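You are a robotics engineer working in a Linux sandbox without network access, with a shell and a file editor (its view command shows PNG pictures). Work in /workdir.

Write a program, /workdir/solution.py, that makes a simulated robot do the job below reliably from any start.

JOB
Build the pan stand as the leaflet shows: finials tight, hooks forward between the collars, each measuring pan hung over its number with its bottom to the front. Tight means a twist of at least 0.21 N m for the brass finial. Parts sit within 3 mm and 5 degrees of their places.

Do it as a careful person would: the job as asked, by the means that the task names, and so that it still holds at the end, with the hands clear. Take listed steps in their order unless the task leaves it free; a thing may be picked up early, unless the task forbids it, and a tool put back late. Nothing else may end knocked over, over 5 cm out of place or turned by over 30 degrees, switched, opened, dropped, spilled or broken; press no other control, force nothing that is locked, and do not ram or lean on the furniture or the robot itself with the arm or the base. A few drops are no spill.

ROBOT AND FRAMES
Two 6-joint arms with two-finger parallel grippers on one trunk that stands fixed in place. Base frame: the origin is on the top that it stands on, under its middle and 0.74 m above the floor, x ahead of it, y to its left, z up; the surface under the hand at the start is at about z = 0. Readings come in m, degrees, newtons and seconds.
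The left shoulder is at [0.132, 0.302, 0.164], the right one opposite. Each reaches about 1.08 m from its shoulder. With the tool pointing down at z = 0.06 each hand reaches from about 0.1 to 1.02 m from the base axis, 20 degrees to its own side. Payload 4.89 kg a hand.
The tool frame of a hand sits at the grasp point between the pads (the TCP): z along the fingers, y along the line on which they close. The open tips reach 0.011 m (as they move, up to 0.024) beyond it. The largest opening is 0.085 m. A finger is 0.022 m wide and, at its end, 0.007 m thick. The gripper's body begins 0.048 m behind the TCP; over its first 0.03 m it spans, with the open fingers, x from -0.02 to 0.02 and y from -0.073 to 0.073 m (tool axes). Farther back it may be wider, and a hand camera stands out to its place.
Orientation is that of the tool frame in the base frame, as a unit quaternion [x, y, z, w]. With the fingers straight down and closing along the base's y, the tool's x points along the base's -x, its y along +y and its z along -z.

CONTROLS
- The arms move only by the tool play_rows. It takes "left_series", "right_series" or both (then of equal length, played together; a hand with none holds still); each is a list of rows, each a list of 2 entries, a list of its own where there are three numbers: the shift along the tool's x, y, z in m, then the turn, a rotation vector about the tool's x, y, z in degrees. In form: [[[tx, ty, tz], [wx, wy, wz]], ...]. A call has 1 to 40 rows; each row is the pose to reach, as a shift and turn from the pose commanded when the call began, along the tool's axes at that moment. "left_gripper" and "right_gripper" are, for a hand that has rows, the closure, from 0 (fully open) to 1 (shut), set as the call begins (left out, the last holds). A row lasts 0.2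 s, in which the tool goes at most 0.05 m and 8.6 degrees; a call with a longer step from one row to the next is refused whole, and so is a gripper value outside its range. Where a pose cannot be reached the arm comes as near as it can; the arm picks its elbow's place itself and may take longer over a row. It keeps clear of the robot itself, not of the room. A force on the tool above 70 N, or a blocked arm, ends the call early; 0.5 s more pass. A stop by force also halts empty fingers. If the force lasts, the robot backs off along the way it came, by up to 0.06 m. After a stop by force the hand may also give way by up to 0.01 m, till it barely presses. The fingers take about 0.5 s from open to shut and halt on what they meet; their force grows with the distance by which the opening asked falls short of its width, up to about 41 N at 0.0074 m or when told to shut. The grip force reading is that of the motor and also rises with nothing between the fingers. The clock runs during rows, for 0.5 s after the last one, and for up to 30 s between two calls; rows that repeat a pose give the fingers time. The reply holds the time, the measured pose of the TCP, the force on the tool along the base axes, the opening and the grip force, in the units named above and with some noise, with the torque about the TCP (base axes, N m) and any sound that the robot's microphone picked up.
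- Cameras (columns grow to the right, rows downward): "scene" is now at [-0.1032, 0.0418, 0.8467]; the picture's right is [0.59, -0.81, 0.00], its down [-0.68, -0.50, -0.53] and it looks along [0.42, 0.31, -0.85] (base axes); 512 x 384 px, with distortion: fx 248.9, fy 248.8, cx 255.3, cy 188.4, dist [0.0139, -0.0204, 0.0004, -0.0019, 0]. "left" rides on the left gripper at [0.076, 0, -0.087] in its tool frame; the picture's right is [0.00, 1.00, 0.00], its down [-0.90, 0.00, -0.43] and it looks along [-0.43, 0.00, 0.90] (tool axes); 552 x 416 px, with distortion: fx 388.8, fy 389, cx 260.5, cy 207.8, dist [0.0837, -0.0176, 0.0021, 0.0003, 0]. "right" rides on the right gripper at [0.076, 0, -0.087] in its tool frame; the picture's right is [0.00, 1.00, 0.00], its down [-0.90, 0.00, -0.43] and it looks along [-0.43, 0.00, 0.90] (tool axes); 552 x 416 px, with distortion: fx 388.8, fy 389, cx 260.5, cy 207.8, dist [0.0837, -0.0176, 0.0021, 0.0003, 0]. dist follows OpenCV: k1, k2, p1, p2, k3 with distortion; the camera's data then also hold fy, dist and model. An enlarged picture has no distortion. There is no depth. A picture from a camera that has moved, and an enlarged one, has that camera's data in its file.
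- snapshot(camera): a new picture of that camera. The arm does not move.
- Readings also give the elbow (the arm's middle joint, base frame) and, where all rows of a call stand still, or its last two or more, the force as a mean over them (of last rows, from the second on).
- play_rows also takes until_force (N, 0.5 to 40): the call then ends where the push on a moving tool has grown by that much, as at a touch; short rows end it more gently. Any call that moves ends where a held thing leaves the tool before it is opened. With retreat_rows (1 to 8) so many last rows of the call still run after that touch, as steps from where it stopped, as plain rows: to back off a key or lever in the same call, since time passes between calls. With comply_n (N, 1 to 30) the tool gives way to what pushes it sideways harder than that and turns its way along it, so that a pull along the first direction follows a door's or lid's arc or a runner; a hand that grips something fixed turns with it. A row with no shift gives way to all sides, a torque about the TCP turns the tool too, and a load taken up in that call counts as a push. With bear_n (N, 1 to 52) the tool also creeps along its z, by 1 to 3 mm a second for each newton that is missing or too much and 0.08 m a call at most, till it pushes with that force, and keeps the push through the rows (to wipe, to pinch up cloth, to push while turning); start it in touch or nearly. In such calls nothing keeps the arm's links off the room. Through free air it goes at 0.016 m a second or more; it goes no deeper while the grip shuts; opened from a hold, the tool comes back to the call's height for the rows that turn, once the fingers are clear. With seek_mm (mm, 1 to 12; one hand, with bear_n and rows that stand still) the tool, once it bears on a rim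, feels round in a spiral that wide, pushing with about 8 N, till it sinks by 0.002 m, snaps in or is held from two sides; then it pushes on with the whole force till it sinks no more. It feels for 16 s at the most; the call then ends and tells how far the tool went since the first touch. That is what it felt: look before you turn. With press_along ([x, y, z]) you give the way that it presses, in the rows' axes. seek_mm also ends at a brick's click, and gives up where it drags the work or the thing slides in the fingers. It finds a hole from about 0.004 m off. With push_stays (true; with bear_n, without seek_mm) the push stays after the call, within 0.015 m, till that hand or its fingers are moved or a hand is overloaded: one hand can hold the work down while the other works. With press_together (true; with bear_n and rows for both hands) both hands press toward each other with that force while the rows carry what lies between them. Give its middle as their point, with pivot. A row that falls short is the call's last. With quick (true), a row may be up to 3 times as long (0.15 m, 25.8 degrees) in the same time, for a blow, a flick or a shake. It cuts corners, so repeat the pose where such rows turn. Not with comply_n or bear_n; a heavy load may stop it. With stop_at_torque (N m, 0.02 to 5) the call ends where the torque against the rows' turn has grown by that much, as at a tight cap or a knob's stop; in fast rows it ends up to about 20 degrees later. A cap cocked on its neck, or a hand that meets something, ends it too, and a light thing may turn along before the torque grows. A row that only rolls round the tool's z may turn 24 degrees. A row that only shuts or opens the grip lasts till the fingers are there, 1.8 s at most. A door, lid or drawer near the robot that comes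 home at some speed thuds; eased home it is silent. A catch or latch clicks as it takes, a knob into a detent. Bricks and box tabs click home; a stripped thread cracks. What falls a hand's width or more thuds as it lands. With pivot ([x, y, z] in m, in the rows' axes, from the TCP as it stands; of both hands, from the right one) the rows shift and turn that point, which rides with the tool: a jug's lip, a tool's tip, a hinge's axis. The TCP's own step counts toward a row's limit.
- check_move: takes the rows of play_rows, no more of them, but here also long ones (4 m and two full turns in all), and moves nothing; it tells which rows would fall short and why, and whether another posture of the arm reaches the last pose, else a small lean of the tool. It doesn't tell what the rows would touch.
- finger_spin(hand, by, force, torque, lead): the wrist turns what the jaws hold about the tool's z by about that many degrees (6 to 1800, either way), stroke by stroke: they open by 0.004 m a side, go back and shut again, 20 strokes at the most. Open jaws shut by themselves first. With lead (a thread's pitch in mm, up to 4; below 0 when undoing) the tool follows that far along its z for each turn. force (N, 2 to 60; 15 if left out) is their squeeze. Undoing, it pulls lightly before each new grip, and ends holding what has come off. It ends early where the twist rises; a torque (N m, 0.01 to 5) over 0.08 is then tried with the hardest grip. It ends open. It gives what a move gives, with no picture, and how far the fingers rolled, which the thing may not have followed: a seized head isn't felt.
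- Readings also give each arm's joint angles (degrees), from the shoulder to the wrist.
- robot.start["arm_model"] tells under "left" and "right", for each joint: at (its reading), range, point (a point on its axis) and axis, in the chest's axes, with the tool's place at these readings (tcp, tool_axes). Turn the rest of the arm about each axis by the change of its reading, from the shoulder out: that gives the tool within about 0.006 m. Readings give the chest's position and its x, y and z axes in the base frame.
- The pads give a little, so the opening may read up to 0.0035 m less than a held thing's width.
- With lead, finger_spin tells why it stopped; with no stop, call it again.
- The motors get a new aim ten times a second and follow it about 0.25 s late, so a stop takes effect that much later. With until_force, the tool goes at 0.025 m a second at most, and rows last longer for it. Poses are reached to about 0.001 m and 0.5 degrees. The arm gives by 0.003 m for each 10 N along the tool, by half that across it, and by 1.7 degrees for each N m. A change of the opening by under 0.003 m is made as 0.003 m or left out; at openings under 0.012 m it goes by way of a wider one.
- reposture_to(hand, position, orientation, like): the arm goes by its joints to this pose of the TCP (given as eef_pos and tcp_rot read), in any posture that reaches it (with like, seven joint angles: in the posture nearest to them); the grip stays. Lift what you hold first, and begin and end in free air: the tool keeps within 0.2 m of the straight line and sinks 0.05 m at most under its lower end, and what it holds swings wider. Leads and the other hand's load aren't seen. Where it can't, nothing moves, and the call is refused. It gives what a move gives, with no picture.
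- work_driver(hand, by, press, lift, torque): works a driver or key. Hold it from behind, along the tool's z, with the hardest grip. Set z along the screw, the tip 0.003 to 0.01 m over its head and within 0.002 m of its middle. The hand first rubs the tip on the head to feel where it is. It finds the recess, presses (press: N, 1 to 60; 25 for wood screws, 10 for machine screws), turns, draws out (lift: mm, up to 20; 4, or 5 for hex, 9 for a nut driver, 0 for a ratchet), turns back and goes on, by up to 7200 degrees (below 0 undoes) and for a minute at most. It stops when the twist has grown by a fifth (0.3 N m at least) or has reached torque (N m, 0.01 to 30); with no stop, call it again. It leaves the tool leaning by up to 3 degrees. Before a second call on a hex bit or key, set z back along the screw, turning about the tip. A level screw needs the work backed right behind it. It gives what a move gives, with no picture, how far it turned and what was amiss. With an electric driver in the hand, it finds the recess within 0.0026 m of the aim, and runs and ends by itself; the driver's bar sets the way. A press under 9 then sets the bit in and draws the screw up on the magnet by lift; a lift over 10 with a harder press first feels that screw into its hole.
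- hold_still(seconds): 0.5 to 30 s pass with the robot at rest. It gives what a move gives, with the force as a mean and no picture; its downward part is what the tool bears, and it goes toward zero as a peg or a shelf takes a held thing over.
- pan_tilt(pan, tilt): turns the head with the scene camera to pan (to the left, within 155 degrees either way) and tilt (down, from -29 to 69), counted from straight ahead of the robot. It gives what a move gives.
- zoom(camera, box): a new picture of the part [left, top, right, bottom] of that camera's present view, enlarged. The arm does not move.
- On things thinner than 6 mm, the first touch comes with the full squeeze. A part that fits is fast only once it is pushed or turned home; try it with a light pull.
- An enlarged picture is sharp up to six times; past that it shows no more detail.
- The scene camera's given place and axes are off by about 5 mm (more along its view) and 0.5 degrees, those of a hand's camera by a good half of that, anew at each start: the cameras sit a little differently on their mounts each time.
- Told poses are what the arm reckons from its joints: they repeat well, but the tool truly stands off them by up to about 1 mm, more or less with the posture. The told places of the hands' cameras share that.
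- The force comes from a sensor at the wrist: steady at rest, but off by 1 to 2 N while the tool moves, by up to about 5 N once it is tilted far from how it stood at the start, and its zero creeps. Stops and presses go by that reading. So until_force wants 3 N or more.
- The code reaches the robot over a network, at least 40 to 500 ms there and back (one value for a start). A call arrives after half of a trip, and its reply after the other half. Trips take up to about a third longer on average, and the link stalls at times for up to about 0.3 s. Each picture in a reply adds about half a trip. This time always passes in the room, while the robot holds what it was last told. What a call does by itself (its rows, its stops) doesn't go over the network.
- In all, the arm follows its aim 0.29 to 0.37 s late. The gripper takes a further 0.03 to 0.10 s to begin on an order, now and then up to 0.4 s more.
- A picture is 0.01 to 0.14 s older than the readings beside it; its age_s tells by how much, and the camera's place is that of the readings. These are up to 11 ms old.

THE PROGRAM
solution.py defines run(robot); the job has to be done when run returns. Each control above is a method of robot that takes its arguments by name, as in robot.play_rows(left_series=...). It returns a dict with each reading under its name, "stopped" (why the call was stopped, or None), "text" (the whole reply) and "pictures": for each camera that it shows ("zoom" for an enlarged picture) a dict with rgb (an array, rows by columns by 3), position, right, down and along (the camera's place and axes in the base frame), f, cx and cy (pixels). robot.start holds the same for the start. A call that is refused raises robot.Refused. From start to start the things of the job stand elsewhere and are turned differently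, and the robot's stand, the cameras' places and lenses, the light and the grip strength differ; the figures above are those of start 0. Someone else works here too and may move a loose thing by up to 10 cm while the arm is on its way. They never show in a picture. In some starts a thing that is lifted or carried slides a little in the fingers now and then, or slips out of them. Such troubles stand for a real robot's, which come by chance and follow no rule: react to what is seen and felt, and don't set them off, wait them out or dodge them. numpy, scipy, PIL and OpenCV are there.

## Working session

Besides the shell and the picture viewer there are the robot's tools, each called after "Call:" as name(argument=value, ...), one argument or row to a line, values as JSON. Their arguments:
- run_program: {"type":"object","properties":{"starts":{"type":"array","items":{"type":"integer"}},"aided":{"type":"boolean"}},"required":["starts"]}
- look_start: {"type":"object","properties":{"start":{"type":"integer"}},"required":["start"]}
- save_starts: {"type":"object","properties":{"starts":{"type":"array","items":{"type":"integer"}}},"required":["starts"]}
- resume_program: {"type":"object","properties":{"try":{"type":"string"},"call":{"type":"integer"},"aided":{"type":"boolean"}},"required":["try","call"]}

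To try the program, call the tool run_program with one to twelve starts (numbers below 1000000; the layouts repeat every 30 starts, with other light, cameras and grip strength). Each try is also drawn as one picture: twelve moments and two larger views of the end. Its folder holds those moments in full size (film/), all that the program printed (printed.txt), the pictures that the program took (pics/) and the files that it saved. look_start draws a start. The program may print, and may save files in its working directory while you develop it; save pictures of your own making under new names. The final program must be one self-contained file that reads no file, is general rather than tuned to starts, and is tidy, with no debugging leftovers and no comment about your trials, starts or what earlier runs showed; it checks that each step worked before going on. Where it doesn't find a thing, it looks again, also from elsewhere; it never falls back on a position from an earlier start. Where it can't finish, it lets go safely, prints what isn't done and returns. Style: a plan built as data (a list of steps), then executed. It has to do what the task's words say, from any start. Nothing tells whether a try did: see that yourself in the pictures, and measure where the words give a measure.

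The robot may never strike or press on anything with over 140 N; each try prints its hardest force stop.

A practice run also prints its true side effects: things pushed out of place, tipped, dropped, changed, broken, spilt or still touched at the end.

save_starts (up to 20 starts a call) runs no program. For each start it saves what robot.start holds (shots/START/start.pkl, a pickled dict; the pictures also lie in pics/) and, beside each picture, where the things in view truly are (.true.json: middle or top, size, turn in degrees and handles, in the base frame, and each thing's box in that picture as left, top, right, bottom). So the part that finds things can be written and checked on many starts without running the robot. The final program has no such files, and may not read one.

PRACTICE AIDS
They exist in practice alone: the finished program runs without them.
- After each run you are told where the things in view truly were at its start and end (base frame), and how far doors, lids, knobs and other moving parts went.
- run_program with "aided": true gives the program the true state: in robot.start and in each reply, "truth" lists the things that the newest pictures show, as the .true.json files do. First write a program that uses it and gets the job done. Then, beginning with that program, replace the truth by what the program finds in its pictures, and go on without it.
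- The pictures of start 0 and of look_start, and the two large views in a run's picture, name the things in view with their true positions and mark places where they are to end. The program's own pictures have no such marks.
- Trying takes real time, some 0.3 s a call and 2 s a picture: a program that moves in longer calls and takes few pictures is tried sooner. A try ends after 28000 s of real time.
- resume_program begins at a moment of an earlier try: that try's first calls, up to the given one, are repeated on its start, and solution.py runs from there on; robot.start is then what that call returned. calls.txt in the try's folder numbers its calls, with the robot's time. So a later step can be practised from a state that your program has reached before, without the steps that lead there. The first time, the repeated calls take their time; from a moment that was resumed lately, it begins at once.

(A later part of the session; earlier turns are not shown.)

```bash
cd /workdir && cat src/40_vision.py src/50_parts.py
```

```text
# ---------------------------------------------------------------- pictures

class View:
    """A picture, its camera's pose, and the solids that stand in the way.

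    With a twin, only those edges count that the twin has at the same pixels."""

    def __init__(self, picture, pose=None, screens=()):
        axes = Rotation.from_matrix(np.array([picture[k] for k in ('right', 'down', 'along')]).T).as_matrix()
        self.pose, self.screens = pose or Pose(picture['position'], axes), list(screens)
        self.f = np.array([picture['f'], picture.get('fy', picture['f'])])
        self.centre = np.array([picture['cx'], picture['cy']])
        self.dist = np.array(picture.get('dist', np.zeros(5)), float)
        self.rgb, self.twin = np.asarray(picture['rgb']), None
        self.size = np.array(self.rgb.shape[1::-1])
        smooth = cv2.GaussianBlur(self.rgb.astype(np.float32), (0, 0), 0.7)
        self.slopes = [cv2.Scharr(smooth, -1, *d, scale=1 / 32) for d in ((1, 0), (0, 1))]
        self.grain = max(float(np.median(np.linalg.norm(self.slopes[0], axis=2))), 0.7)

    def project(self, points, pose=None):
        """Pixels of points; those far outside the picture all land off it."""
        seen = (pose or self.pose).inv() @ points
        xy = seen[..., :2] / np.maximum(seen[..., 2:], 1e-4)
        x, y = np.moveaxis(np.clip(xy, -1.1, 1.1), -1, 0)
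        (k1, k2, p1, p2, k3), r2 = self.dist, x * x + y * y
        gain = 1 + r2 * (k1 + r2 * (k2 + r2 * k3))
        bent = np.stack([x * gain + 2 * p1 * x * y + p2 * (r2 + 2 * x * x),
                         y * gain + 2 * p2 * x * y + p1 * (r2 + 2 * y * y)], -1)
        return bent * self.f + self.centre

    def inside(self, pixels, margin=3):
        return np.all((pixels >= margin) & (pixels <= self.size - 1 - margin), axis=-1)

    def sample(self, image, pixels):
        return cv2.remap(image, pixels.astype(np.float32), None, cv2.INTER_LINEAR, borderMode=cv2.BORDER_REPLICATE)

    def edges(self, shape, pose):
        """The rows of the shape's outline that are in view, their pixels, the normals there,
        and by how many pixels an edge may lie off them and still count as met."""
        eye = pose.inv() @ self.pose.p
        far = max(min(solid.distance(eye) for solid in shape), 0.05)
        rows = outline(shape, eye, 4 * far / self.f[0])
        points = pose @ rows[:, :3]
        pixels = self.project(points)
        along = self.project(points + 1e-4 * rows[:, 3:6] @ pose.R.T) - pixels
        length, scale = np.linalg.norm(along, axis=1), self.f[0] / np.linalg.norm(points - self.pose.p, axis=1)
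        keep = self.inside(pixels) & (length > 5e-6 * scale)
        for screen in self.screens:
            keep &= ~screen.hides(points, self.pose.p)
        normals = along[keep, ::-1] * [1, -1] / length[keep, None]
        return rows[keep], pixels[keep], normals, np.maximum(0.00025 * scale[keep], 1)

    def steps(self, pixels, normals, reach):
        """Offsets along the normals at which the picture has a like edge, and how clear each is (0 to 1)."""
        offsets = np.arange(-np.ceil(reach) - 1, np.ceil(reach) + 1.5)
        at = pixels[:, None] + offsets[:, None] * normals[:, None]
        gx, gy = (self.sample(slope, at) for slope in self.slopes)
        nx, ny = normals[:, 0, None, None], normals[:, 1, None, None]
        across, along = np.linalg.norm(gx * nx + gy * ny, axis=2), np.linalg.norm(gx * ny - gy * nx, axis=2)
        a, b, c = across[:, :-2], across[:, 1:-1], across[:, 2:]
        peak = (b > a) & (b >= c) & self.inside(at[:, 1:-1], 1)
        strength = np.maximum(b - 1.5 * along[:, 1:-1] - self.grain, 0) * peak
        clear = (strength / (strength + 4 * self.grain)).astype(np.float32)
        if self.twin:
            clear = np.minimum(clear, cv2.dilate(self.twin.steps(pixels, normals, reach)[1], np.ones((1, 3))))
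        return offsets[1:-1] + peak * (a - c) / np.minimum(2 * (a + c - 2 * b), -1e-6), clear


def agreement(view, shape, pose):
    """For each visible point of a shape's outline, the number of its solid and how well (0 to 1) an edge meets it."""
    rows, pixels, normals, leeway = view.edges(shape, pose)
    if not len(rows):
        return np.zeros((0, 2))
    offsets, clear = view.steps(pixels, normals, 3 * leeway.max())
    return np.c_[rows[:, 6], (clear * np.exp(-0.25 * (offsets / leeway[:, None]) ** 2)).max(1)]


def support(views, shape, pose):
    """How well (0 to 1) the pictures bear out a shape at a pose; a piece that is amiss counts heavily."""
    piece, met = np.vstack([agreement(view, shape, pose) for view in views]).T
    if len(piece) < 15:
        return 0.0
    count = np.bincount(piece.astype(int))
    share = np.bincount(piece.astype(int), met) / np.maximum(count, 1)
    return float(np.exp(np.average(np.log(share + 0.02), weights=np.sqrt(count))))


def settle(starts, slope, offsets, clear, blurs):
    """Draws several states onto the nearest edges and returns the one that meets most.

    slope says how each outline point moves with the state, offsets and clear what edges lie across it."""
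    states, slope, offsets, clear = (np.array(a, np.float32) for a in (starts, slope, offsets, clear))
    products = (slope[:, :, None] * slope[:, None]).reshape(len(slope), -1)
    for k, blur in enumerate(blurs):
        miss = offsets - (states @ slope.T)[..., None]
        weight = clear ** 2 * np.exp(-0.5 * np.minimum((miss / blur) ** 2, 60))
        best = weight.argmax(2)[..., None]
        miss, weight = (np.take_along_axis(a, best, 2)[..., 0] for a in (miss, weight))
        merit = np.sqrt(weight).sum(1) - 0.002 * len(slope) * (states ** 2).sum(1)
        keep = np.argsort(-merit)[:max(len(states) * 2 // 3, 1) if k else None]
        states, miss, weight = states[keep], miss[keep], weight[keep]
        trust = weight / (blur ** 2 + 4 * miss ** 2)
        normal = (trust @ products).reshape(-1, *states.shape[1:] * 2) + np.eye(states.shape[1], dtype=np.float32)
        states = states + np.linalg.solve(normal, ((trust * miss) @ slope - states)[..., None])[..., 0]
    return states[0]


def fit(views, shape, guess, slack, mount_slack=None, spreads=(1, 0.3, 0, 0), frame=None):
    """The pose near a guess at which a shape's edges lie on those in the pictures.

    slack says how far it may be off (mm, degrees) along and about the base's axes, or those of a frame.
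    With mount_slack the cameras' poses get one shared correction too, which is left in the views."""
    pose = frame or Pose(guess.p)
    local = pose.inv() @ guess
    shape = [solid.placed(local) for solid in shape]
    slack = np.r_[slack, np.zeros(6) if mount_slack is None else mount_slack]
    ways, cameras = np.diag(slack)[slack > 0], [view.pose for view in views]
    state, dice = np.zeros(len(ways)), np.random.default_rng(0)
    for spread in spreads:
        found = []
        for view, camera in zip(views, cameras):
            now = state @ ways
            rows, pixels, normals, leeway = view.edges(shape, pose.nudged(now[:6]))
            if spread:
                rows, pixels, normals, leeway = (a[::1 + len(a) * len(views) // 600] for a in (rows, pixels, normals, leeway))
            if not len(rows):
                continue
            moved = [view.project(pose.nudged(s[:6]) @ rows[:, :3], camera.nudged(s[6:])) for s in now + 0.001 * ways]
            slope = ((moved - pixels) * normals).sum(2).T / 0.001
            reach = np.minimum(4 * leeway + 2 * spread * np.linalg.norm(slope, axis=1), 110)
            offsets, clear = view.steps(pixels, normals, reach.max())
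            clearest = np.argsort(-clear * (np.abs(offsets) < reach[:, None]), axis=1)[:, :8]
            offsets, clear = (np.take_along_axis(a, clearest, 1) for a in (offsets, clear))
            found.append((slope / leeway[:, None], (offsets + (slope @ state)[:, None]) / leeway[:, None], clear))
        if not found:
            break
        starts = state + spread * dice.normal(size=(1 + int(160 * spread), len(ways)))
        starts[0] = state
        state = settle(starts, *(np.vstack(a) for a in zip(*found)),
                       (6, 4, 3, 2, 1.5, 1.2, 1, 1) if spread else (1.5, 1.2, 1, 1, 1))
        for view, camera in zip(views, cameras):
            view.pose = camera.nudged((state @ ways)[6:])
    return pose.nudged((state @ ways)[:6]) @ local


def finger_screens(tool, opening):
    """What the fingers hide from the hand's camera."""
    y, tip = opening * 500, finger_tip(opening) * 1000
    solids = [block([-12, s * (y - 1), tip + 1], [12, s * (y + 9), tip - 45]) for s in (-1, 1)]
    solids += [block([-15, s * (y + 2), tip - 12], [15, s * (y + 15), tip - 70]) for s in (-1, 1)]
    solids += [block([-20, s * (y + 4), tip - 32], [20, s * (y + 35), tip - 70]) for s in (-1, 1)]
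    return [solid.placed(tool) for solid in solids]


TURNS = 12


def edge_maps(views, xs, ys, z):
    """For each of TURNS directions, how clearly the pictures show such an edge near each cell of a level."""
    fine = [np.linspace(a[0], a[-1], 2 * len(a) - 1) for a in (xs, ys)]
    grid = np.stack([*np.meshgrid(*fine, indexing='ij'), np.full([len(a) for a in fine], z)], -1)
    maps = np.zeros((TURNS, len(xs), len(ys)), np.float32)
    for view in views:
        pixels = view.project(grid)
        seen = view.inside(pixels)
        if not seen.any():
            continue
        level = cv2.GaussianBlur(view.sample(view.rgb, pixels).astype(np.float32), (0, 0), 0.8)
        gy, gx = (cv2.Scharr(level, -1, *d, scale=1 / 32) for d in ((1, 0), (0, 1)))
        c, s = (gx * gx - gy * gy).sum(2), 2 * (gx * gy).sum(2)
        size = np.hypot(c, s) + 1e-6
        strength = np.maximum(np.sqrt(size) - view.grain, 0) * seen
        clear = strength / (strength + 5 * view.grain)
        for k in range(TURNS):
            cos, sin = float(np.cos(2 * np.pi * k / TURNS)), float(np.sin(2 * np.pi * k / TURNS))
            like = clear * np.maximum(-(c * cos + s * sin) / size, 0) ** 4
            maps[k] = np.maximum(maps[k], cv2.dilate(like, np.ones((3, 3)))[::2, ::2])
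    return maps - 0.7 * cv2.blur(maps.mean(0), (5, 5))


def scan(views, shape, centre, reach, yaws, cell, count=4):
    """The likeliest level poses of a shape, seen from above, within reach (along x, y) of a centre."""
    rows = outline(shape, 50 * Z, 1.5 * cell)
    rows = rows[np.abs(rows[:, 5]) < 0.8]
    levels = np.round(rows[:, 2] / (3 * cell))
    pad = int(np.hypot(*rows[:, :2].T).max() / cell) + 2
    nx, ny = (int(r / cell) for r in np.broadcast_to(reach, 2))
    xs, ys = (c + cell * np.arange(-n - pad, n + pad + 1) for c, n in zip(centre, (nx, ny)))
    scores = np.zeros((len(yaws), 2 * nx + 1, 2 * ny + 1), np.float32)
    for level in np.unique(levels):
        part = rows[levels == level]
        maps = edge_maps(views, xs, ys, centre[2] + part[:, 2].mean())
        for score, yaw in zip(scores, yaws):
            cells = np.round(part[:, :3] @ turn(Z, yaw).T / cell).astype(int) + pad
            kinds = np.round((np.degrees(np.arctan2(part[:, 4], part[:, 3])) + yaw) / 180 * TURNS).astype(int) % TURNS
            for (i, j, _), k in zip(cells, kinds):
                score += maps[k, i:i + 2 * nx + 1, j:j + 2 * ny + 1]
    found = []
    for _ in range(count):
        k, i, j = np.unravel_index(scores.argmax(), scores.shape)
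        found.append(flat([xs[i + pad], ys[j + pad], centre[2]], yaws[k]))
        scores[np.abs(wrap(np.array(yaws) - yaws[k])) < 20, max(i - 4, 0):i + 5, max(j - 4, 0):j + 5] = -np.inf
    return found


# ---------------------------------------------------------------- the parts (shapes in mm, places in m)

def square(x, y, half, low, high):
    return block([x - half, y - half, low], [x + half, y + half, high])


def circle(centre, radius, axis=Z):
    return rod(centre, centre, radius, axis)


def mat(a, b):
    return [block([-a, -b, 12], [a, b, 12]), block([-a - 3, -b - 3, 0], [a + 3, b + 3, 11.9], drawn=False)]


def pan(radius, depth):
    """Origin in the middle of the bottom's outside, z out of it, x along the handle."""
    ring, face = radius + 52.3, 2.5 - depth
    return [circle([0, 0, 0], radius - 0.7), rod([0, 0, -depth], [0, 0, -1], radius - 0.5, drawn=False),
            block([radius - 2, -5.5, -depth + 0.1], [ring - 8, 5.5, face - 0.1]),
            rod([ring, 0, -depth], [ring, 0, face], 10.8), circle([ring, 0, face], 6.5)]


SOCKETS = (-160, 160)
FLOOR = 0.0213
SEATS = (-108, -36, 36, 108)
WIRE = np.array([[10.5, 0, -14.7], [10.5, 0, -42], [21.1, 0, -49.8], [36.1, 0, -37.6]])
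PANS = {'25 ml pan': (19.7, 24), '40 ml pan': (22.6, 28.5), '60 ml pan': (25.8, 32.7), '80 ml pan': (28.5, 34.6)}

FOOT_MARKS = [block([34, -145, 22.2], [54.2, 145, 22.2])] + \
             [s for y in SOCKETS for s in (square(0, y, 14.1, 22, 47), square(0, y, 9.6, 47, 47))]
FOOT = [block([-59.7, -184.5, 0], [59.7, 184.5, 21.5])] + FOOT_MARKS
POST = [square(0, 0, 8, 0, 200), rod([0, 0, 199], [0, 0, 220.4], 3.95), circle([0, 0, 222], 3)]
BAR = [block([-6.85, -171.8, -6.85], [6.85, 171.8, 6.85])] + \
      [block([-8.75, y + d - 1.7, -8.75], [8.75, y + d + 1.7, 8.75]) for y in SEATS for d in (-10.5, 10.5)]
HOLES = [circle([0, y, z], 4.9) for y in SOCKETS for z in (-7, 7)] + [block([-7, -172, -7], [7, 172, 7], drawn=False)]
FINIAL = [rod([0, 0, 0], [0, 0, 12], 13.8, drawn=False), circle([0, 0, 14.8], 13.05), ball([0, 0, 24], 7.75),
          rod([0, 0, 14], [0, 0, 19], 5.6, drawn=False)]
HOOK = [block([-9.4, -6.8, -2.2], [9.4, 6.8, 0]), block([7.3, -6.7, -23], [9.3, 6.7, -0.5]),
        block([-9.3, -6.7, -15.5], [-7.3, 6.7, -0.5])] + [rod(a, b, 2) for a, b in zip(WIRE, WIRE[1:])]
HOOK_BOARD = mat(135, 115) + [block([-7, -108, 59], [7, 108, 73])] + [square(-100, y, 14, 12, 36) for y in (-50, 50)]
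PAN_BOARD = mat(165, 110)
RAIL_BOARD = mat(30, 185) + [block([-25, y - 5, 12], [25, y + 5, 18]) for y in (-72, 72)]


class Part:
    """A thing on the table: its shape, how it is told from others, how it can lie, and where it is."""

    def __init__(self, name, shape, telling=None, enough=0.4, levels=(0,), yaws=range(-40, 41, 2), cell=0.004,
                 slack=(8, 8, 1, 0.3, 0.3, 3)):
        self.name, self.shape, self.telling, self.enough = name, shape, telling, enough
        self.levels, self.yaws, self.cell, self.slack = levels, list(yaws), cell, slack
        self.top = max(solid.pose.p[2] + solid.half[2] for solid in shape)
        self.base = self.local = None
        self.lost = False

    @property
    def pose(self):
        return self.base.pose @ self.local if self.base else self.local

    @pose.setter
    def pose(self, pose):
        self.local = self.base.pose.inv() @ pose if self.base else pose

    def rest(self, base, local):
        """Lets the part ride on another one (or on none) at a pose in that one's frame."""
        self.base, self.local = base, local

    def solids(self, pose=None):
        return [solid.placed(pose or self.pose) for solid in self.shape if solid.half.min() > 0]

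    def score(self, views, pose):
        whole = support(views, self.shape, pose)
        return whole if self.telling is None else min(whole, support(views, self.telling, pose))


def kit():
    """All the things of the job, by name."""
    parts = [Part('foot', FOOT, slack=(8, 8, 0, 0, 0, 3)), Part('hook board', HOOK_BOARD, enough=0.35), Part('pan board', PAN_BOARD, enough=0.6),
             Part('rail board', RAIL_BOARD),
             Part('rail', BAR, enough=0.3, levels=(0.009, 0.027), yaws=np.arange(-90, 90, 1.5), cell=0.002,
                  slack=(8, 8, 8, 3, 3, 3))]
    parts += [Part('post %d' % k, POST, enough=0.35, levels=(0.012,), yaws=range(-45, 45, 6), cell=0.001,
                   slack=(2, 2, 0, 1.5, 1.5, 3)) for k in (1, 2)]
    parts += [Part('finial %d' % k, FINIAL, enough=0.45, levels=(0.012, 0), yaws=[0], cell=0.002,
                   slack=(5, 5, 0, 0, 0, 0)) for k in (1, 2)]
    parts += [Part('hook %d' % k, HOOK, enough=0.25, levels=(0.075,), yaws=range(-20, 21, 4), cell=0.001,
                   slack=(2, 4, 0, 0.3, 1, 2)) for k in (1, 2, 3, 4)]
    parts += [Part(name, pan(*size), pan(*size)[:1], 0.6, (size[1] / 1000 + 0.012, size[1] / 1000), range(0, 360, 4),
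                   0.002, (5, 5, 0, 0, 0, 4)) for name, size in PANS.items()]
    return {part.name: part for part in parts}
```

```bash
cd /workdir && cat src/60_bench.py src/70_handling.py
```

```text
# ---------------------------------------------------------------- knowing where things are

def camera_over(point, distance, lean=0.0, side=0.0, roll=0.0):
    """The tool pose whose camera looks at a point from above, leaning toward a side (degrees from +x)."""
    camera = Pose(point + distance * Z, turn(Z, roll) @ np.array([Y, X, -Z]).T)
    return camera.turned(turn(Z, side) @ Y, lean, point) @ CAMERA.inv()


class Bench:
    """The hand, its camera, and all that is known about the things on the table."""

    def __init__(self, robot):
        self.robot, self.parts = robot, kit()
        self.foot, self.rail = self.parts['foot'], self.parts['rail']
        self.fixtures = [block([-900, -2000, -900], [900, 2000, 0]), block([-160, -40, 0], [0, 40, 900]),
                         block([-900, 0, 720], [100, 2000, 800]), block([200, -900, 0], [900, -315, 900])]
        self.wall = self.held = self.grip = None
        self.overviews = []
        self.hand = Hand(robot, self.obstacles)
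        self.lens = View(robot.start['pictures']['left'])
        self.mount = self.hand.pose.inv() @ self.lens.pose

    def obstacles(self, but=()):
        placed = [part for part in self.parts.values() if part.pose is not None and part not in (self.held, *but)]
        return self.fixtures + [solid for part in placed for solid in part.solids()]

    def room(self, tool, opening, but=()):
        """The room round the arm at a pose. The fingers may come closer than the rest."""
        q = self.hand.kin.solve(tool)
        if q is None:
            return -1.0
        obstacles, fingers = self.obstacles(but), finger_balls(opening)
        centres = tool @ fingers[:, :3]
        gap = min((solid.distance(centres) - fingers[:, 3]).min() for solid in obstacles)
        return float(min(self.hand.kin.clearance(q, obstacles)[0], 0.008 + 4 * gap))

    def look(self, at=None):
        """A picture from the hand's camera, enlarged round some points if they are given."""
        tool = self.hand.pose
        if at is None:
            picture = self.robot.snapshot(camera='left')['pictures']['left']
        else:
            pixels = self.lens.project(at, tool @ self.mount)
            low, high = pixels.min(0), pixels.max(0)
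            half = self.lens.size / 2 * np.clip(((high - low + 24) / self.lens.size).max(), 0.25, 0.98)
            middle = np.clip((low + high) / 2, half, self.lens.size - half)
            picture = self.robot.zoom(camera='left', box=np.r_[middle - half, middle + half].round().tolist())['pictures']['zoom']
        view = View(picture, tool @ self.mount, finger_screens(tool, self.hand.opening))
        view.tool = tool
        return view

    def look_from(self, tools):
        """A picture from the first of some tool poses that the arm can get to, or None."""
        for tool in tools:
            if self.room(tool, self.hand.opening) > ROOM and self.hand.route(tool):
                self.hand.go(tool)
                return self.look()
        return None

    def look_at(self, point, distance, roll=0.0):
        """A picture of a place, from as nearly above as the arm can get, or None."""
        leans = [(0, 0)] + list(itertools.product((15, 28, 42), (0, -45, -90, 45, 90, 180)))
        return self.look_from(camera_over(np.array(point, float), distance, *lean, roll) for lean in leans)

    def refit(self, part, views, slack=None):
        """Brings a part's pose up to date if the pictures show it about there."""
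        pose = fit(views, part.shape, part.pose, slack or part.slack)
        if part.score(views, pose) < part.enough:
            return False
        part.pose = pose
        return True

    def floor(self, point):
        """The height of the board or the table under a point."""
        boards = [part for name, part in self.parts.items() if 'board' in name and part.pose is not None]
        return 0.012 * any(board.solids()[0].distance(np.array([*point[:2], 0.006])) < 0 for board in boards)

    def spot(self, part, views, centre, reach):
        """Searches pictures for a part within reach of a place."""
        twins = [other.pose.p for other in self.parts.values()
                 if other.shape is part.shape and other is not part and other.pose is not None]
        guesses = [guess for z in part.levels
                   for guess in scan(views, part.shape, [*centre[:2], z], reach, part.yaws, part.cell)]
        poses = [fit(views, part.shape, guess, part.slack, spreads=(0.4, 0, 0)) for guess in guesses]
        poses = [pose for pose in poses if all(np.linalg.norm(pose.p - twin) > 0.012 for twin in twins)]
        scores = [part.score(views, pose) for pose in poses]
        if not poses or max(scores) < part.enough:
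            return False
        afloat = [len(part.levels) > 1 and abs(pose.p[2] - min(part.levels) - self.floor(pose.p)) > 0.008 for pose in poses]
        part.pose = poses[int(np.argmax(scores - 0.1 * np.array(afloat)))]
        return True

    def search(self, part, centre=None, reach=0.15):
        """Looks for a part round a place (its last one if none is given), from one side after another."""
        centre = np.array([*(part.pose.p if centre is None else centre)[:2], part.levels[0] + part.top])
        distance = 0.42 - centre[2] if part.cell > 0.001 else 0.2
        for offset in ((0.04, 0, 0), (0.12, 0, 0), (0.02, 0.11, 0), (0.02, -0.11, 0), (-0.06, 0, 0)):
            view = self.look_at(centre + np.array(offset) * distance / 0.4, distance)
            if view and self.spot(part, [view], centre, reach):
                return view
        raise Trouble('the %s is not to be seen' % part.name)

    def park_right_arm(self):
        start = self.robot.start
        here = Pose(start['right_eef_pos'], Rotation.from_quat(start['right_tcp_rot']).as_matrix())
        way = ([0.48, -0.45, 0.33] - here.p) @ here.R
        reply = self.robot.play_rows(right_series=[[(way * s).tolist(), [0, 0, 0]] for s in eased(28)])
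        if reply['right_eef_pos'][1] > -0.43:
            raise Trouble('the right arm is still in the way')

    def find_wall(self):
        """The wall behind the robot meets the table in a dark line."""
        xs, ys = np.arange(-0.42, -0.16, 0.002), np.arange(-0.55, -0.1, 0.005)
        grid = np.stack([*np.meshgrid(xs, ys, indexing='ij'), np.zeros((len(xs), len(ys)))], -1)
        for pan in (-110, -125, -95):
            self.robot.pan_tilt(pan=pan, tilt=69)
            view = View(self.robot.snapshot(camera='scene')['pictures']['scene'])
            shade = np.median(view.sample(view.rgb, view.project(grid)).mean(2), axis=1)
            dip = 1 - shade[7:-7] / np.minimum(shade[:-14], shade[14:])
            if dip.max() > 0.1:
                self.wall = xs[7 + dip.argmax()] + 0.004
                self.fixtures.append(block([-900, -2000, 0], [self.wall * 1000, 2000, 2000]))
                self.robot.pan_tilt(pan=32, tilt=52)
                return
        raise Trouble('the wall behind the arm is not to be seen')

    def survey(self):
        """Finds the boards and the foot, and on the boards the parts."""
        parts, x = self.parts, self.wall + 0.63
        views = [view for view in (self.look_at([x, y, 0], 0.42) for y in (0.4, 0.14)) if view]
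        self.find(parts['hook board'], views, [x, 0.12], 0.2)
        board = parts['hook board']
        for k, y in enumerate((0.05, -0.05), 1):
            parts['post %d' % k].rest(board, Pose([-0.1, y, 0.012]))
        for k, y in enumerate((-0.072, -0.024, 0.024, 0.072), 1):
            parts['hook %d' % k].rest(board, Pose([0, y, 0.075]))
        for k, y in enumerate((-0.05, 0.05), 1):
            self.find(parts['finial %d' % k], views, board.pose @ [0.095, y, 0], 0.05)
        views += [view for view in (self.look_at(p, 0.42) for p in ([x + 0.1, 0.5, 0], [x, 0.8, 0])) if view]
        self.find(self.foot, views, [x - 0.08, 0.47], (0.16, 0.22))
        self.find(self.rail, views, [x + 0.08, 0.5], (0.15, 0.22))
        self.find(parts['rail board'], views, [x + 0.08, self.foot.pose.p[1]], (0.1, 0.12))
        self.find(parts['pan board'], views, [x, 0.82], 0.2)
        board = parts['pan board'].pose
        edge = [board.p[0] - 0.205, 0.54, 0]
        self.fixtures += [block([-120, 0, 0], [0, 1000, 300]).placed(Pose(edge, turn(Y, -25))),
                          block([-600, 0, 0], [-125, 1000, 272]).placed(Pose(edge))]
        for name in PANS:
            self.find(parts[name], views, board.p, (0.22, 0.18))
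        self.overviews = views

    def find(self, part, views, centre, reach):
        if not self.spot(part, views, centre, reach):
            self.search(part, centre, np.add(reach, 0.08))

    def calibrate(self):
        """Learns how the camera really sits on the hand, from pictures of a socket with the hand rolled."""
        for y in (-0.16, 0.16, -0.16):
            place = self.foot.pose @ [0.05, 0.62 * y, 0]
            place[0] = max(place[0], self.wall + 0.6)
            stances = [(0.25, -10), (0.25, 110), (0.15, 140), (0.15, 30), (0.15, -80), (0.25, -130)]
            views = [self.look_from(Pose(place + (z + up) * Z + out * X, down(yaw)) for up in (0, 0.05) for out in (0, 0.05))
                     for z, yaw in stances]
            views = [view for view in views if view]
            if len(views) < 4:
                continue
            every, pose = views + self.overviews, self.foot.pose
            pose = fit(every, FOOT, pose.levelled(), [5, 5, 0, 0, 0, 1], [3, 3, 6, 0.4, 0.4, 0.4], (1, 0.5, 0.2))
            pose = fit(every, FOOT_MARKS, pose, [3, 3, 0, 0, 0, 1], [3, 3, 3, 0.4, 0.4, 0.4], (0.1, 0, 0))
            if min(support([view], FOOT_MARKS, pose) for view in views) > 0.4:
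                self.mount, self.foot.pose = views[0].tool.inv() @ views[0].pose, pose
                for name, part in self.parts.items():
                    if 'board' in name:
                        part.pose = part.pose.levelled()
                        self.refit(part, self.overviews, self.foot.slack)
                    elif part.base is None and part is not self.foot:
                        self.refit(part, self.overviews)
                return
            self.overviews = [self.search(self.foot)]
        raise Trouble('the pictures of the foot do not agree')


# ---------------------------------------------------------------- taking and carrying

HOVER = 0.06


def backed(tool, by):
    return tool @ Pose(-by * Z)


class Handler(Bench):
    """Takes parts up, carries them and lets them go."""

    def choose(self, part, grips, goals=(), but=()):
        """Of some grips (the tool's pose in a part's frame, the opening), the first with ample room
        to take the part and to bring it to its goals."""
        rooms = []
        for grip, opening in grips:
            tool = part.pose @ grip
            room = min(self.room(tool, opening, [part]), self.room(backed(tool, HOVER), opening), 0.016)
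            if room > 0:
                room = min([room] + [self.room(goal @ grip, opening, [part, *but]) for goal in goals])
            if room == 0.016 and self.hand.route(backed(tool, HOVER), opening):
                return grip, opening
            rooms.append(room * (room < 0.016))
        for k in np.argsort(-np.array(rooms), kind='stable')[:6]:
            grip, opening = grips[k]
            if rooms[k] > 0.008 and self.hand.route(backed(part.pose @ grip, HOVER), opening):
                return grip, opening
        return None

    def reach(self, part, grips, goals=(), but=()):
        """Brings the open fingers round a part, looking on the way whether it is still there."""
        hand = self.hand
        for _ in range(5):
            choice = self.choose(part, grips(), goals, but)
            if choice is None:
                raise Trouble('no room to take the %s' % part.name)
            grip, opening = choice
            hand.go(backed(part.pose @ grip, HOVER), opening=opening)
            before, views = part.pose, [self.look()]
            if not self.refit(part, views):
                if not self.spot(part, views, part.pose.p, 0.02):
                    self.search(part)
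                continue
            if part.pose.gap(before)[0] > 0.008:
                continue
            hand.line(backed(part.pose @ grip, 0.03))
            views.append(self.look())
            if self.refit(part, views[1:]) and self.refit(part, views):
                tool = part.pose @ grip
                hand.line(backed(tool, 0.025), 0.05)
                hand.line(tool, 0.03, until_force=6)
                if hand.pose.gap(tool)[0] < 0.003:
                    return choice
            hand.line(backed(hand.aim, HOVER))
        raise Trouble('the fingers did not get round the %s' % part.name)

    def take(self, part, grips, width, goals=(), but=(), lift=0.05):
        """Takes a part and lifts it; afterwards self.grip is its pose in the hand."""
        hand = self.hand
        if self.held is part:
            return
        for _ in range(3):
            grip, opening = self.reach(part, grips, goals, but)
            if -0.0035 < hand.grip(0) - width < 0.002:
                self.hold(part, grip.inv())
                hand.line(hand.aim.shifted(lift * Z), 0.04)
                return
            hand.grip(opening)
            hand.line(backed(hand.aim, HOVER))
        raise Trouble('the %s would not be gripped' % part.name)

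    def shift(self, part, grips, width, places):
        """Sets a part down at the first of some places that one of the grips allows."""
        for place in places:
            if self.choose(part, grips(), [place]):
                self.take(part, grips, width, [place])
                self.hand.go(place.shifted(0.02 * Z) @ self.grip.inv())
                self.lower(place, 4)
                self.let_go(width + 0.016)
                part.pose = place
                return
        raise Trouble('there is no place to set the %s down' % part.name)

    def drag(self, part, grips, width, goal):
        """Slides a part over the table toward a pose and looks where it has got to."""
        hand = self.hand
        _, opening = self.reach(part, lambda: grips)
        if abs(hand.grip(0) - width) < 0.004:
            self.held, self.grip = part, hand.aim.inv() @ part.pose
            self.put(goal(), 0.04)
        self.let_go(opening)
        part.pose = part.pose.levelled()
        view = self.look_at(part.pose.p, 0.38)
        if not (view and self.refit(part, [view])):
            self.search(part)

    def hold(self, part, grip):
        self.held, self.grip = part, grip
        part.rest(None, part.pose)
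        self.hand.load = np.vstack([solid.bulk() for solid in part.solids(grip)])

    def forget(self):
        """Notes that the held part has fallen somewhere under the hand."""
        part, hand = self.held, self.hand
        part.pose, part.lost = flat((hand.pose @ self.grip).p * [1, 1, 0]), True
        self.held = self.grip = hand.load = None
        hand.grip(FULL_OPENING)

    def put(self, pose, speed=0.03, **options):
        """Moves the held part straight to a pose."""
        return self.hand.line(pose @ self.grip.inv(), speed, **options)

    def lower(self, pose, force=8):
        """Lowers the held part till it bears on something, and returns how far above a pose that is."""
        self.put(pose.shifted(-(0.003 + 0.0003 * force) * Z), 0.02, until_force=force)
        return (self.hand.pose @ self.grip).p[2] - pose.p[2]

    def let_go(self, opening, back=HOVER):
        hand = self.hand
        if self.held:
            self.held.pose = hand.pose @ self.grip
        self.held = self.grip = hand.load = None
        hand.grip(opening)
        ways = [backed(hand.aim, share * back) for share in (1, 0.85, 0.7, 0.55)]
        hand.line(next((way for way in ways if self.room(way, opening) > ROOM), ways[-1]), 0.06)

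    def inspect(self, stops, depth, swing, detail=None, spin=0.3):
        """Measures how the held part sits in the fingers and returns the pictures. It may have slid between
        the pads, by depth (mm) along the line of sight, and turned about them by swing (degrees).

        They are taken with the part at two poses, so that its edges can be told from the background's."""
        hand, part, seen = self.hand, self.held, []
        for move, stop in zip((hand.go, hand.line), stops):
            move(stop @ self.grip.inv(), 0.12)
            seen.append([self.look()] + ([] if detail is None else [self.look(hand.pose @ self.grip @ detail)]))
        views = seen[1]
        for view, twin in zip(views, seen[0]):
            view.twin = twin
        sight = hand.pose @ Pose(0.018 * Z, turn(Y, -36))
        pose = fit(views, part.shape, hand.pose @ self.grip, (3, 0.4, depth, spin, swing, spin), frame=sight)
        if part.score(views, pose) < min(part.enough, 0.3):
            raise Trouble('the %s is not in the fingers as it should be' % part.name)
        self.hold(part, hand.pose.inv() @ pose)
        views = seen[0] + seen[1]
        for view in views:
            view.twin, view.screens = None, view.screens + part.solids(view.tool @ self.grip)
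        return views
```

```bash
cd /workdir && cat src/80_job.py
```

```text
# ---------------------------------------------------------------- the steps

SWAY = (4, 3, 0, 0, 0, 0.7)


def grips_from(points, yaws, tilts, openings):
    return [(Pose(point, down(yaw, tilt)), opening)
            for tilt in tilts for yaw in yaws for point in points for opening in openings]


def apart(first, here, second, there):
    """The gap, seen from above, between the main bodies of two parts at two poses; below 0 they overlap."""
    bodies = [(part.solids()[0].half[:2], pose.levelled()) for part, pose in ((first, here), (second, there))]
    gaps = []
    for (size, pose), (other_size, other) in (bodies, bodies[::-1]):
        seen = pose.inv() @ other
        gaps += list(np.abs(seen.p[:2]) - np.abs(seen.R[:2, :2]) @ other_size - size)
    return max(gaps)


class Builder(Handler):

    def stand(self, foot):
        """The finished stand's posts and rail, on a foot."""
        solids = [block([-10, y - 10, 0], [10, y + 10, 245]) for y in SOCKETS] + [block([-10, -172, 222], [12, 172, 238])]
        return [solid.placed(foot) for solid in solids]

    def choose_site(self):
        """Where the foot has to stand for the arm to get at all of the stand. If need be, the rail's board gives way."""
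        kin, here = self.hand.kin, self.foot.pose
        boards = [self.parts[name] for name in ('rail board', 'hook board', 'pan board')]
        tools = [Pose([0, y, z], down(0)) for y in (-0.16, -0.1, 0, 0.1, 0.16) for z in (0.26, 0.3)]
        sweep = [kin.solve(Pose(kin.points[0] + turn(Z, a) @ [0.45, 0, 0.13], down(a))) for a in range(-40, 70, 6)]

        def arm_room(foot):
            q = [kin.solve(foot @ tool) for tool in tools]
            if any(angles is None for angles in q):
                return -1
            return min(kin.clearance(q, self.fixtures).min(), kin.clearance(sweep, self.stand(foot)).min(), 0.025)

        def merit(foot):
            shift = max(np.linalg.norm((foot @ [0, y, 0] - here @ [0, y, 0]) * [1, 5, 0]) for y in (-0.16, 0.16))
            gaps = np.minimum([apart(self.foot, foot, board, board.pose) for board in boards], 0.008)
            return arm_room(foot) + gaps @ [regard, 2, 2] - 0.03 * shift

        self.site = here
        for regard in (2, 0.15):
            for scale in (2, 2, 1, 1, 0.5, 0.5):
                steps = itertools.product((0, 0.015, -0.015), (0, 0.006, -0.006), (0, 2, -2))
                self.site = max((flat(self.site.p + scale * np.array([x, y, 0]), self.site.yaw + scale * yaw)
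                                 for x, y, yaw in steps), key=merit)
            if arm_room(self.site) > 0.016:
                break

    def clear_site(self):
        """Moves the rail's board a little and lays the rail on it, if they are where the foot has to go."""
        board, rail = self.parts['rail board'], self.rail
        if apart(self.foot, self.site, board, board.pose) < 0.004:
            steps = sorted(itertools.product(np.arange(0, 0.036, 0.005), range(-21, 22, 3)), key=lambda s: np.hypot(s[0] / 0.05, s[1] / 30))
            goal = max((flat(board.pose.p + x * X, board.pose.yaw + yaw) for x, yaw in steps),
                       key=lambda goal: min(apart(self.foot, self.site, board, goal), 0.01))
            if np.abs((board.pose.inv() @ rail.pose @ [[0, -0.07, 0], [0, 0.07, 0]])[:, 0]).max() > 0.02:
                self.lay_rail()
            rail.rest(board, board.pose.inv() @ rail.pose)
            grips = grips_from([[0, y, 0.0205] for y in (0, -0.03, 0.03)], (90, -90), [0], [FULL_OPENING])
            self.drag(board, grips, 0.066, lambda: goal)
            rail.rest(None, rail.pose)
            self.search(rail)
        if apart(self.foot, self.site, rail, rail.pose) < 0.012:
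            self.lay_rail()

    def lay_rail(self):
        board = self.parts['rail board'].pose
        self.study_rail()
        roll = turn(Y, -90 * (self.rail.pose.R[2, 0] > 0.7))
        self.shift(self.rail, self.rail_grips, 0.014, [board @ Pose([0, 0, 0.025], roll)])

    def slide_foot(self, free):
        """Draws the foot to its site by those of its sockets that are empty."""
        foot = self.foot

        def goal():
            socket, other, there = foot.pose @ [0, y, 0], foot.pose @ [0, -y, 0], self.site @ [0, y, 0]
            swing = np.degrees(np.arctan2(np.cross(socket - other, there - other)[2], (socket - other) @ (there - other)))
            return foot.pose.turned(Z, swing, socket).shifted((there - socket) * [1, 1, 0])

        for _ in range(5):
            off = {y: np.linalg.norm((self.site @ [0, y, 0] - foot.pose @ [0, y, 0]) * [1, 0.5, 0]) for y in free}
            for y in sorted(free, key=lambda y: -off[y]):
                grips = grips_from([[0.002, y, 0.054]], [0], (30, 36, 24, 42), [0.05])
                if off[y] > 0.006 and self.choose(foot, grips):
                    break
            else:
                return
            self.drag(foot, grips, 0.028, goal)

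    def set_post(self, name, y):
        """Stands a post in the socket at y along the foot."""
        hand, post, foot = self.hand, self.parts[name], self.foot
        seat = Pose([0, y, FLOOR])
        self.take(post, lambda: grips_from([[0, 0, 0.187]], [0], (25, 31, 19, 37), [0.04]), 0.016,
                  [foot.pose @ seat, foot.pose @ seat.shifted(0.06 * Z)], lift=0.06)
        over = foot.pose @ seat.shifted(0.034 * Z)
        views = self.inspect([over @ Pose([0.012, -0.2 * y, 0.006]), over], 3, 3,
                             [[-0.045, -0.045, 0], [0.045, 0.045, 0]])
        foot.pose = fit(views, FOOT_MARKS, foot.pose, [2, 2, 0, 0, 0, 0.5])
        self.put(foot.pose @ seat.shifted(0.03 * Z))
        short = self.lower(foot.pose @ seat, 15)
        print('   short', short, hand.force)
        if short > 0.006:
            hand.line(over @ self.grip.inv())
            raise Trouble('the %s does not go into its socket' % name)
        self.let_go(0.04)
        post.rest(foot, seat)
        if not self.refit(post, [self.look()]):
            raise Trouble('the %s does not stand in its socket' % name)

    def study_rail(self):
        """Finds out how the rail is rolled; afterwards its z runs along the holes."""
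        rail = self.rail
        if rail.lost:
            self.search(rail)
            rail.lost = False
        yaw = wrap(rail.pose.yaw, 180)
        views = []
        for leans in ((0, 8, 16), (32, 40, -30)):
            view = self.look_from(camera_over(rail.pose.p, 0.33, lean, yaw, yaw) for lean in leans)
            if view:
                ends = [rail.pose @ [[-0.04, y - 0.05, 0], [0.04, y + 0.05, 0]] for y in (-0.14, 0.14)]
                views += [view] + [self.look(end) for end in ends]
        pose = fit(views, BAR, flat(rail.pose.p, yaw), (6, 6, 6, 2, 18, 2), spreads=(1, 0.5, 0.2, 0, 0))
        rolls = [pose, pose.nudged([0, 0, 0, 0, -90, 0])]
        holes = [support(views, HOLES, pose) for pose in rolls]
        print('   rail', round(support(views, BAR, pose), 2), pose, holes)
        if support(views, BAR, pose) < rail.enough or max(holes) < 1.5 * min(holes):
            raise Trouble('the holes of the rail are not to be made out')
        rail.pose = rolls[int(np.argmax(holes))]

    def rail_grips(self):
        side = Pose(R=turn(Y, 90 * (self.rail.pose.R[2, 0] > 0.7)))
        return [(side @ grip, opening)
                for grip, opening in grips_from([[0, 0, 0.0178], [0, 0, 0.02]], (90, -90), (15, 25, 0, -15, 35), (0.032, 0.025, 0.021))]

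    def find_stud(self, post):
        """Measures how a post leans and returns the tip of its stud."""
        top = post.pose @ [0, 0, 0.21]
        view = self.look_from(Pose(top + [x, 0, 0.06], down(0, tilt)) for x, tilt in ((0.025, 25), (0.04, 30), (0.06, 35)))
        post.rest(self.foot, Pose([0, np.copysign(0.16, post.local.p[1]), FLOOR]))
        if view:
            views = [view, self.look(top + [[-0.02, -0.02, 0], [0.02, 0.02, 0]])]
            view.screens = views[1].screens = view.screens + (self.rail.solids() if self.rail.base else [])
            if self.refit(post, views, (0.2, 0.2, 0, 1, 1, 1)):
                return post.pose @ [0, 0, 0.222]
        raise Trouble('the %s is not in its socket' % post.name)

    def set_rail(self):
        """Lowers the rail onto one stud, then brings its other hole over the other stud, as the posts have play."""
        hand, rail, foot = self.hand, self.rail, self.foot
        posts = [self.parts['post 1'], self.parts['post 2']]
        a, b = (self.find_stud(post) for post in posts)
        print('   studs', foot.pose.inv() @ a, foot.pose.inv() @ b)
        seat = foot.pose @ Pose([0, 0, FLOOR + 0.207])
        self.study_rail()
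        self.take(rail, self.rail_grips, 0.014, [seat, seat.shifted(0.045 * Z)])
        over = seat.shifted(0.045 * Z)
        self.inspect([over @ Pose([0.015, 0.01, 0.005]), over], 1, 3)
        way = unit((b - a) * [1, 1, 0])
        level = flat(a, np.degrees(np.arctan2(-way[0], way[1]))) @ Pose([0, 0.16, 0.007])
        slant = level.turned(level.R[:, 0], 2.2, a)
        shift = way * ((b - a) @ way - 0.32)
        self.put(slant.shifted(0.005 * Z))
        for pose in (slant.shifted(-0.007 * Z), slant.shifted(shift - 0.007 * Z), level.shifted(shift - 0.008 * Z)):
            print('   ', self.put(pose, 0.015, until_force=6), hand.force, hand.reply['left_torque'])
        self.put(seat.shifted(0.012 * Z), 0.015, until_force=6)
        short = self.lower(seat, 10)
        print('   short', short, hand.force)
        if short > 0.005:
            self.put(over)
            raise Trouble('the rail does not go onto the studs')
        self.let_go(0.03)
        rail.rest(foot, foot.pose.inv() @ seat)
        self.refit(rail, [self.look()], SWAY)

    def set_finial(self, name, post):
        """Screws a finial down on a stud."""
        hand, finial, post = self.hand, self.parts[name], self.parts[post]
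        seat = flat(self.find_stud(post) - 0.008 * Z)
        straight = grips_from([[0, 0, 0.0262]], (0, 45, -45, 90, -90), [0], [0.05])
        if not self.choose(finial, straight):
            slanted = [(Pose([0, 0, 0.009], down(yaw, tilt)) @ Pose(-0.0195 * Z), 0.05) for tilt in (15, 25) for yaw in (0, 45, -45, 90)]
            places = [flat(self.parts['hook board'].pose @ [0.09, y, 0.012]) for y in (-0.02, -0.05, -0.08)]
            self.shift(finial, lambda: slanted, 0.028, [p for p in places if self.room(p @ straight[0][0], 0.05) > 0.016])
        self.take(finial, lambda: straight, 0.028, [seat, seat.shifted(0.04 * Z)])
        over = seat.shifted(0.02 * Z)
        self.inspect([over @ Pose([0.025, 0.012, 0.005]), over], 1, 0.5, [[-0.025, -0.025, 0], [0.025, 0.025, 0.02]])
        self.put(seat.shifted(0.012 * Z))
        print('   short', self.lower(seat.shifted(0.006 * Z), 5), hand.force)
        top = hand.pose.p[2]
        for _ in range(5):
            reply = hand.read(self.robot.finger_spin(hand='left', by=1200, force=15, torque=0.3, lead=1.25))
            print('   spun', top - hand.pose.p[2], seat.inv() @ hand.pose @ self.grip, hand.force)
            if reply['stopped']:
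                break
        hand.aim = hand.pose
        self.let_go(0.045, 0.04)
        finial.rest(post, Pose([0, 0, 0.214]))
        self.refit(finial, [self.look()], (1, 1, 4, 0, 0, 0))

    def set_hook(self, name, y):
        """Lowers a hook between two collars. It is held by the fingers' corners, which fit between them too."""
        hand, hook, rail = self.hand, self.parts[name], self.rail
        seat = Pose([0, y, 0.0092])
        grips = [(Pose(R=down(yaw, tilt)) @ Pose([0.0045, 0, -0.0191]), 0.032) for tilt in (35, 28) for yaw in (90, -90)]
        self.take(hook, lambda: grips, 0.019, [rail.pose @ seat, rail.pose @ seat.shifted(0.04 * Z)], [rail], lift=0.04)
        over = rail.pose @ seat.shifted([0.002, 0, 0.03])
        views = self.inspect([over @ Pose([0.018, 0.01, 0.004]), over], 0, 3, [[-0.025, -0.02, 0], [0.04, 0.02, -0.05]])
        if not self.refit(rail, views, SWAY):
            raise Trouble('the rail is not to be seen under the hook')
        for offset in ([0.001, 0, 0.026], [0.001, 0, 0.018], [0, 0, 0.016]):
            self.put(rail.pose @ seat.shifted(offset), 0.02, until_force=6)
            print('    ', (rail.pose @ seat).inv() @ hand.pose @ self.grip, hand.force)
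        short = self.lower(rail.pose @ seat, 8)
        print('   short', short, hand.force)
        if short > 0.008:
            hand.line(hand.aim.shifted(0.02 * Z), 0.03)
            raise Trouble('the %s does not go over the rail' % name)
        self.look()
        self.let_go(0.032)
        hook.rest(rail, seat)
        view = self.look()
        print('   hook', self.refit(rail, [view], SWAY), self.refit(hook, [view]), hook.local)

    def hang_pan(self, name, hook):
        hand, pan, hook, rail = self.hand, self.parts[name], self.parts[hook], self.rail
        radius, depth = np.array(PANS[name]) / 1000
        ring = np.array([radius + 0.0523, 0, 0.00125 - depth])
        low, tip = WIRE[2:] / 1000
        way = unit(tip - low)

        def hung(point, lean):
            R = turn(Y, -lean) @ np.array([Z, -Y, X]).T
            return hook.pose @ Pose(point - R @ ring, R)

        view = self.look_from(camera_over(hook.pose @ low, 0.17, lean, rail.pose.yaw, rail.pose.yaw) for lean in (45, 55, 35))
        views = [view, self.look(hook.pose @ [[0, -0.04, 0.01], [0.04, 0.04, -0.055]])]
        print('   seen', self.refit(rail, views, SWAY), self.refit(hook, views, (0.3, 2, 0.3, 1, 2, 2)), hook.local)
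        grips = [(Pose([0, 0, 0.015 - depth], down(yaw, tilt)) @ Pose((0.007 - finger_tip(2 * radius)) * Z), 2 * radius + 0.018)
                 for tilt in (12, 0, 24, -12) for yaw in (150, -150, 130, -130, 170, -170, 110, -110)]
        self.take(pan, lambda: grips, 2 * radius,
                  [hung(tip + 0.02 * way, 12), hung(low, -8)], [hook])
        print('   width', hand.opening)
        before = hung(tip + 0.015 * way, 12)
        views = self.inspect([before.shifted([0.025, 0.012, 0.012]), before], 2, 3,
                             ring + [[-0.03, -0.03, 0], [0.03, 0.03, 0]], 1.5)
        for pose in (hung(tip + 0.005 * way, 12), hung(tip - 0.008 * way, 12), hung(low + 0.001 * way, 5), hung(low - 0.003 * Z, -8)):
            print('    ', self.put(pose, 0.02, until_force=5), hand.force)
        self.let_go(2 * radius + 0.014)
        pan.rest(hook, hook.pose.inv() @ pan.pose)
        before = pan.pose
        print('   pan', self.refit(pan, [self.look()], (3, 3, 6, 3, 6, 3)), before.inv() @ pan.pose)


def execute(builder, plan):
    for k, (name, step, *arguments) in enumerate(plan):
        for _ in range(3):
            try:
                step(*arguments)
                break
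            except Trouble as trouble:
                print('%s: %s' % (name, trouble))
                if isinstance(trouble, Slipped):
                    builder.forget()
        else:
            print('Not done:', ', '.join(name for name, *_ in plan[k:]))
            return


def run(robot):
    builder = Builder(robot)
    plan = [('clearing the way', builder.park_right_arm),
            ('finding the wall', builder.find_wall),
            ('finding the parts', builder.survey),
            ('calibrating the camera', builder.calibrate),
            ('choosing a site', builder.choose_site),
            ('clearing the site', builder.clear_site),
            ('foot', builder.slide_foot, (-0.16, 0.16)),
            ('post 1', builder.set_post, 'post 1', -0.16),
            ('foot', builder.slide_foot, (0.16,)),
            ('post 2', builder.set_post, 'post 2', 0.16),
            ('rail', builder.set_rail),
            ('finial 1', builder.set_finial, 'finial 1', 'post 1'),
            ('finial 2', builder.set_finial, 'finial 2', 'post 2')]
    plan += [('hook %d' % k, builder.set_hook, 'hook %d' % (5 - k), y / 1000) for k, y in enumerate(SEATS, 1)]
    plan += [(name, builder.hang_pan, name, 'hook %d' % (5 - k)) for k, name in enumerate(PANS, 1)]
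    execute(builder, plan)
```

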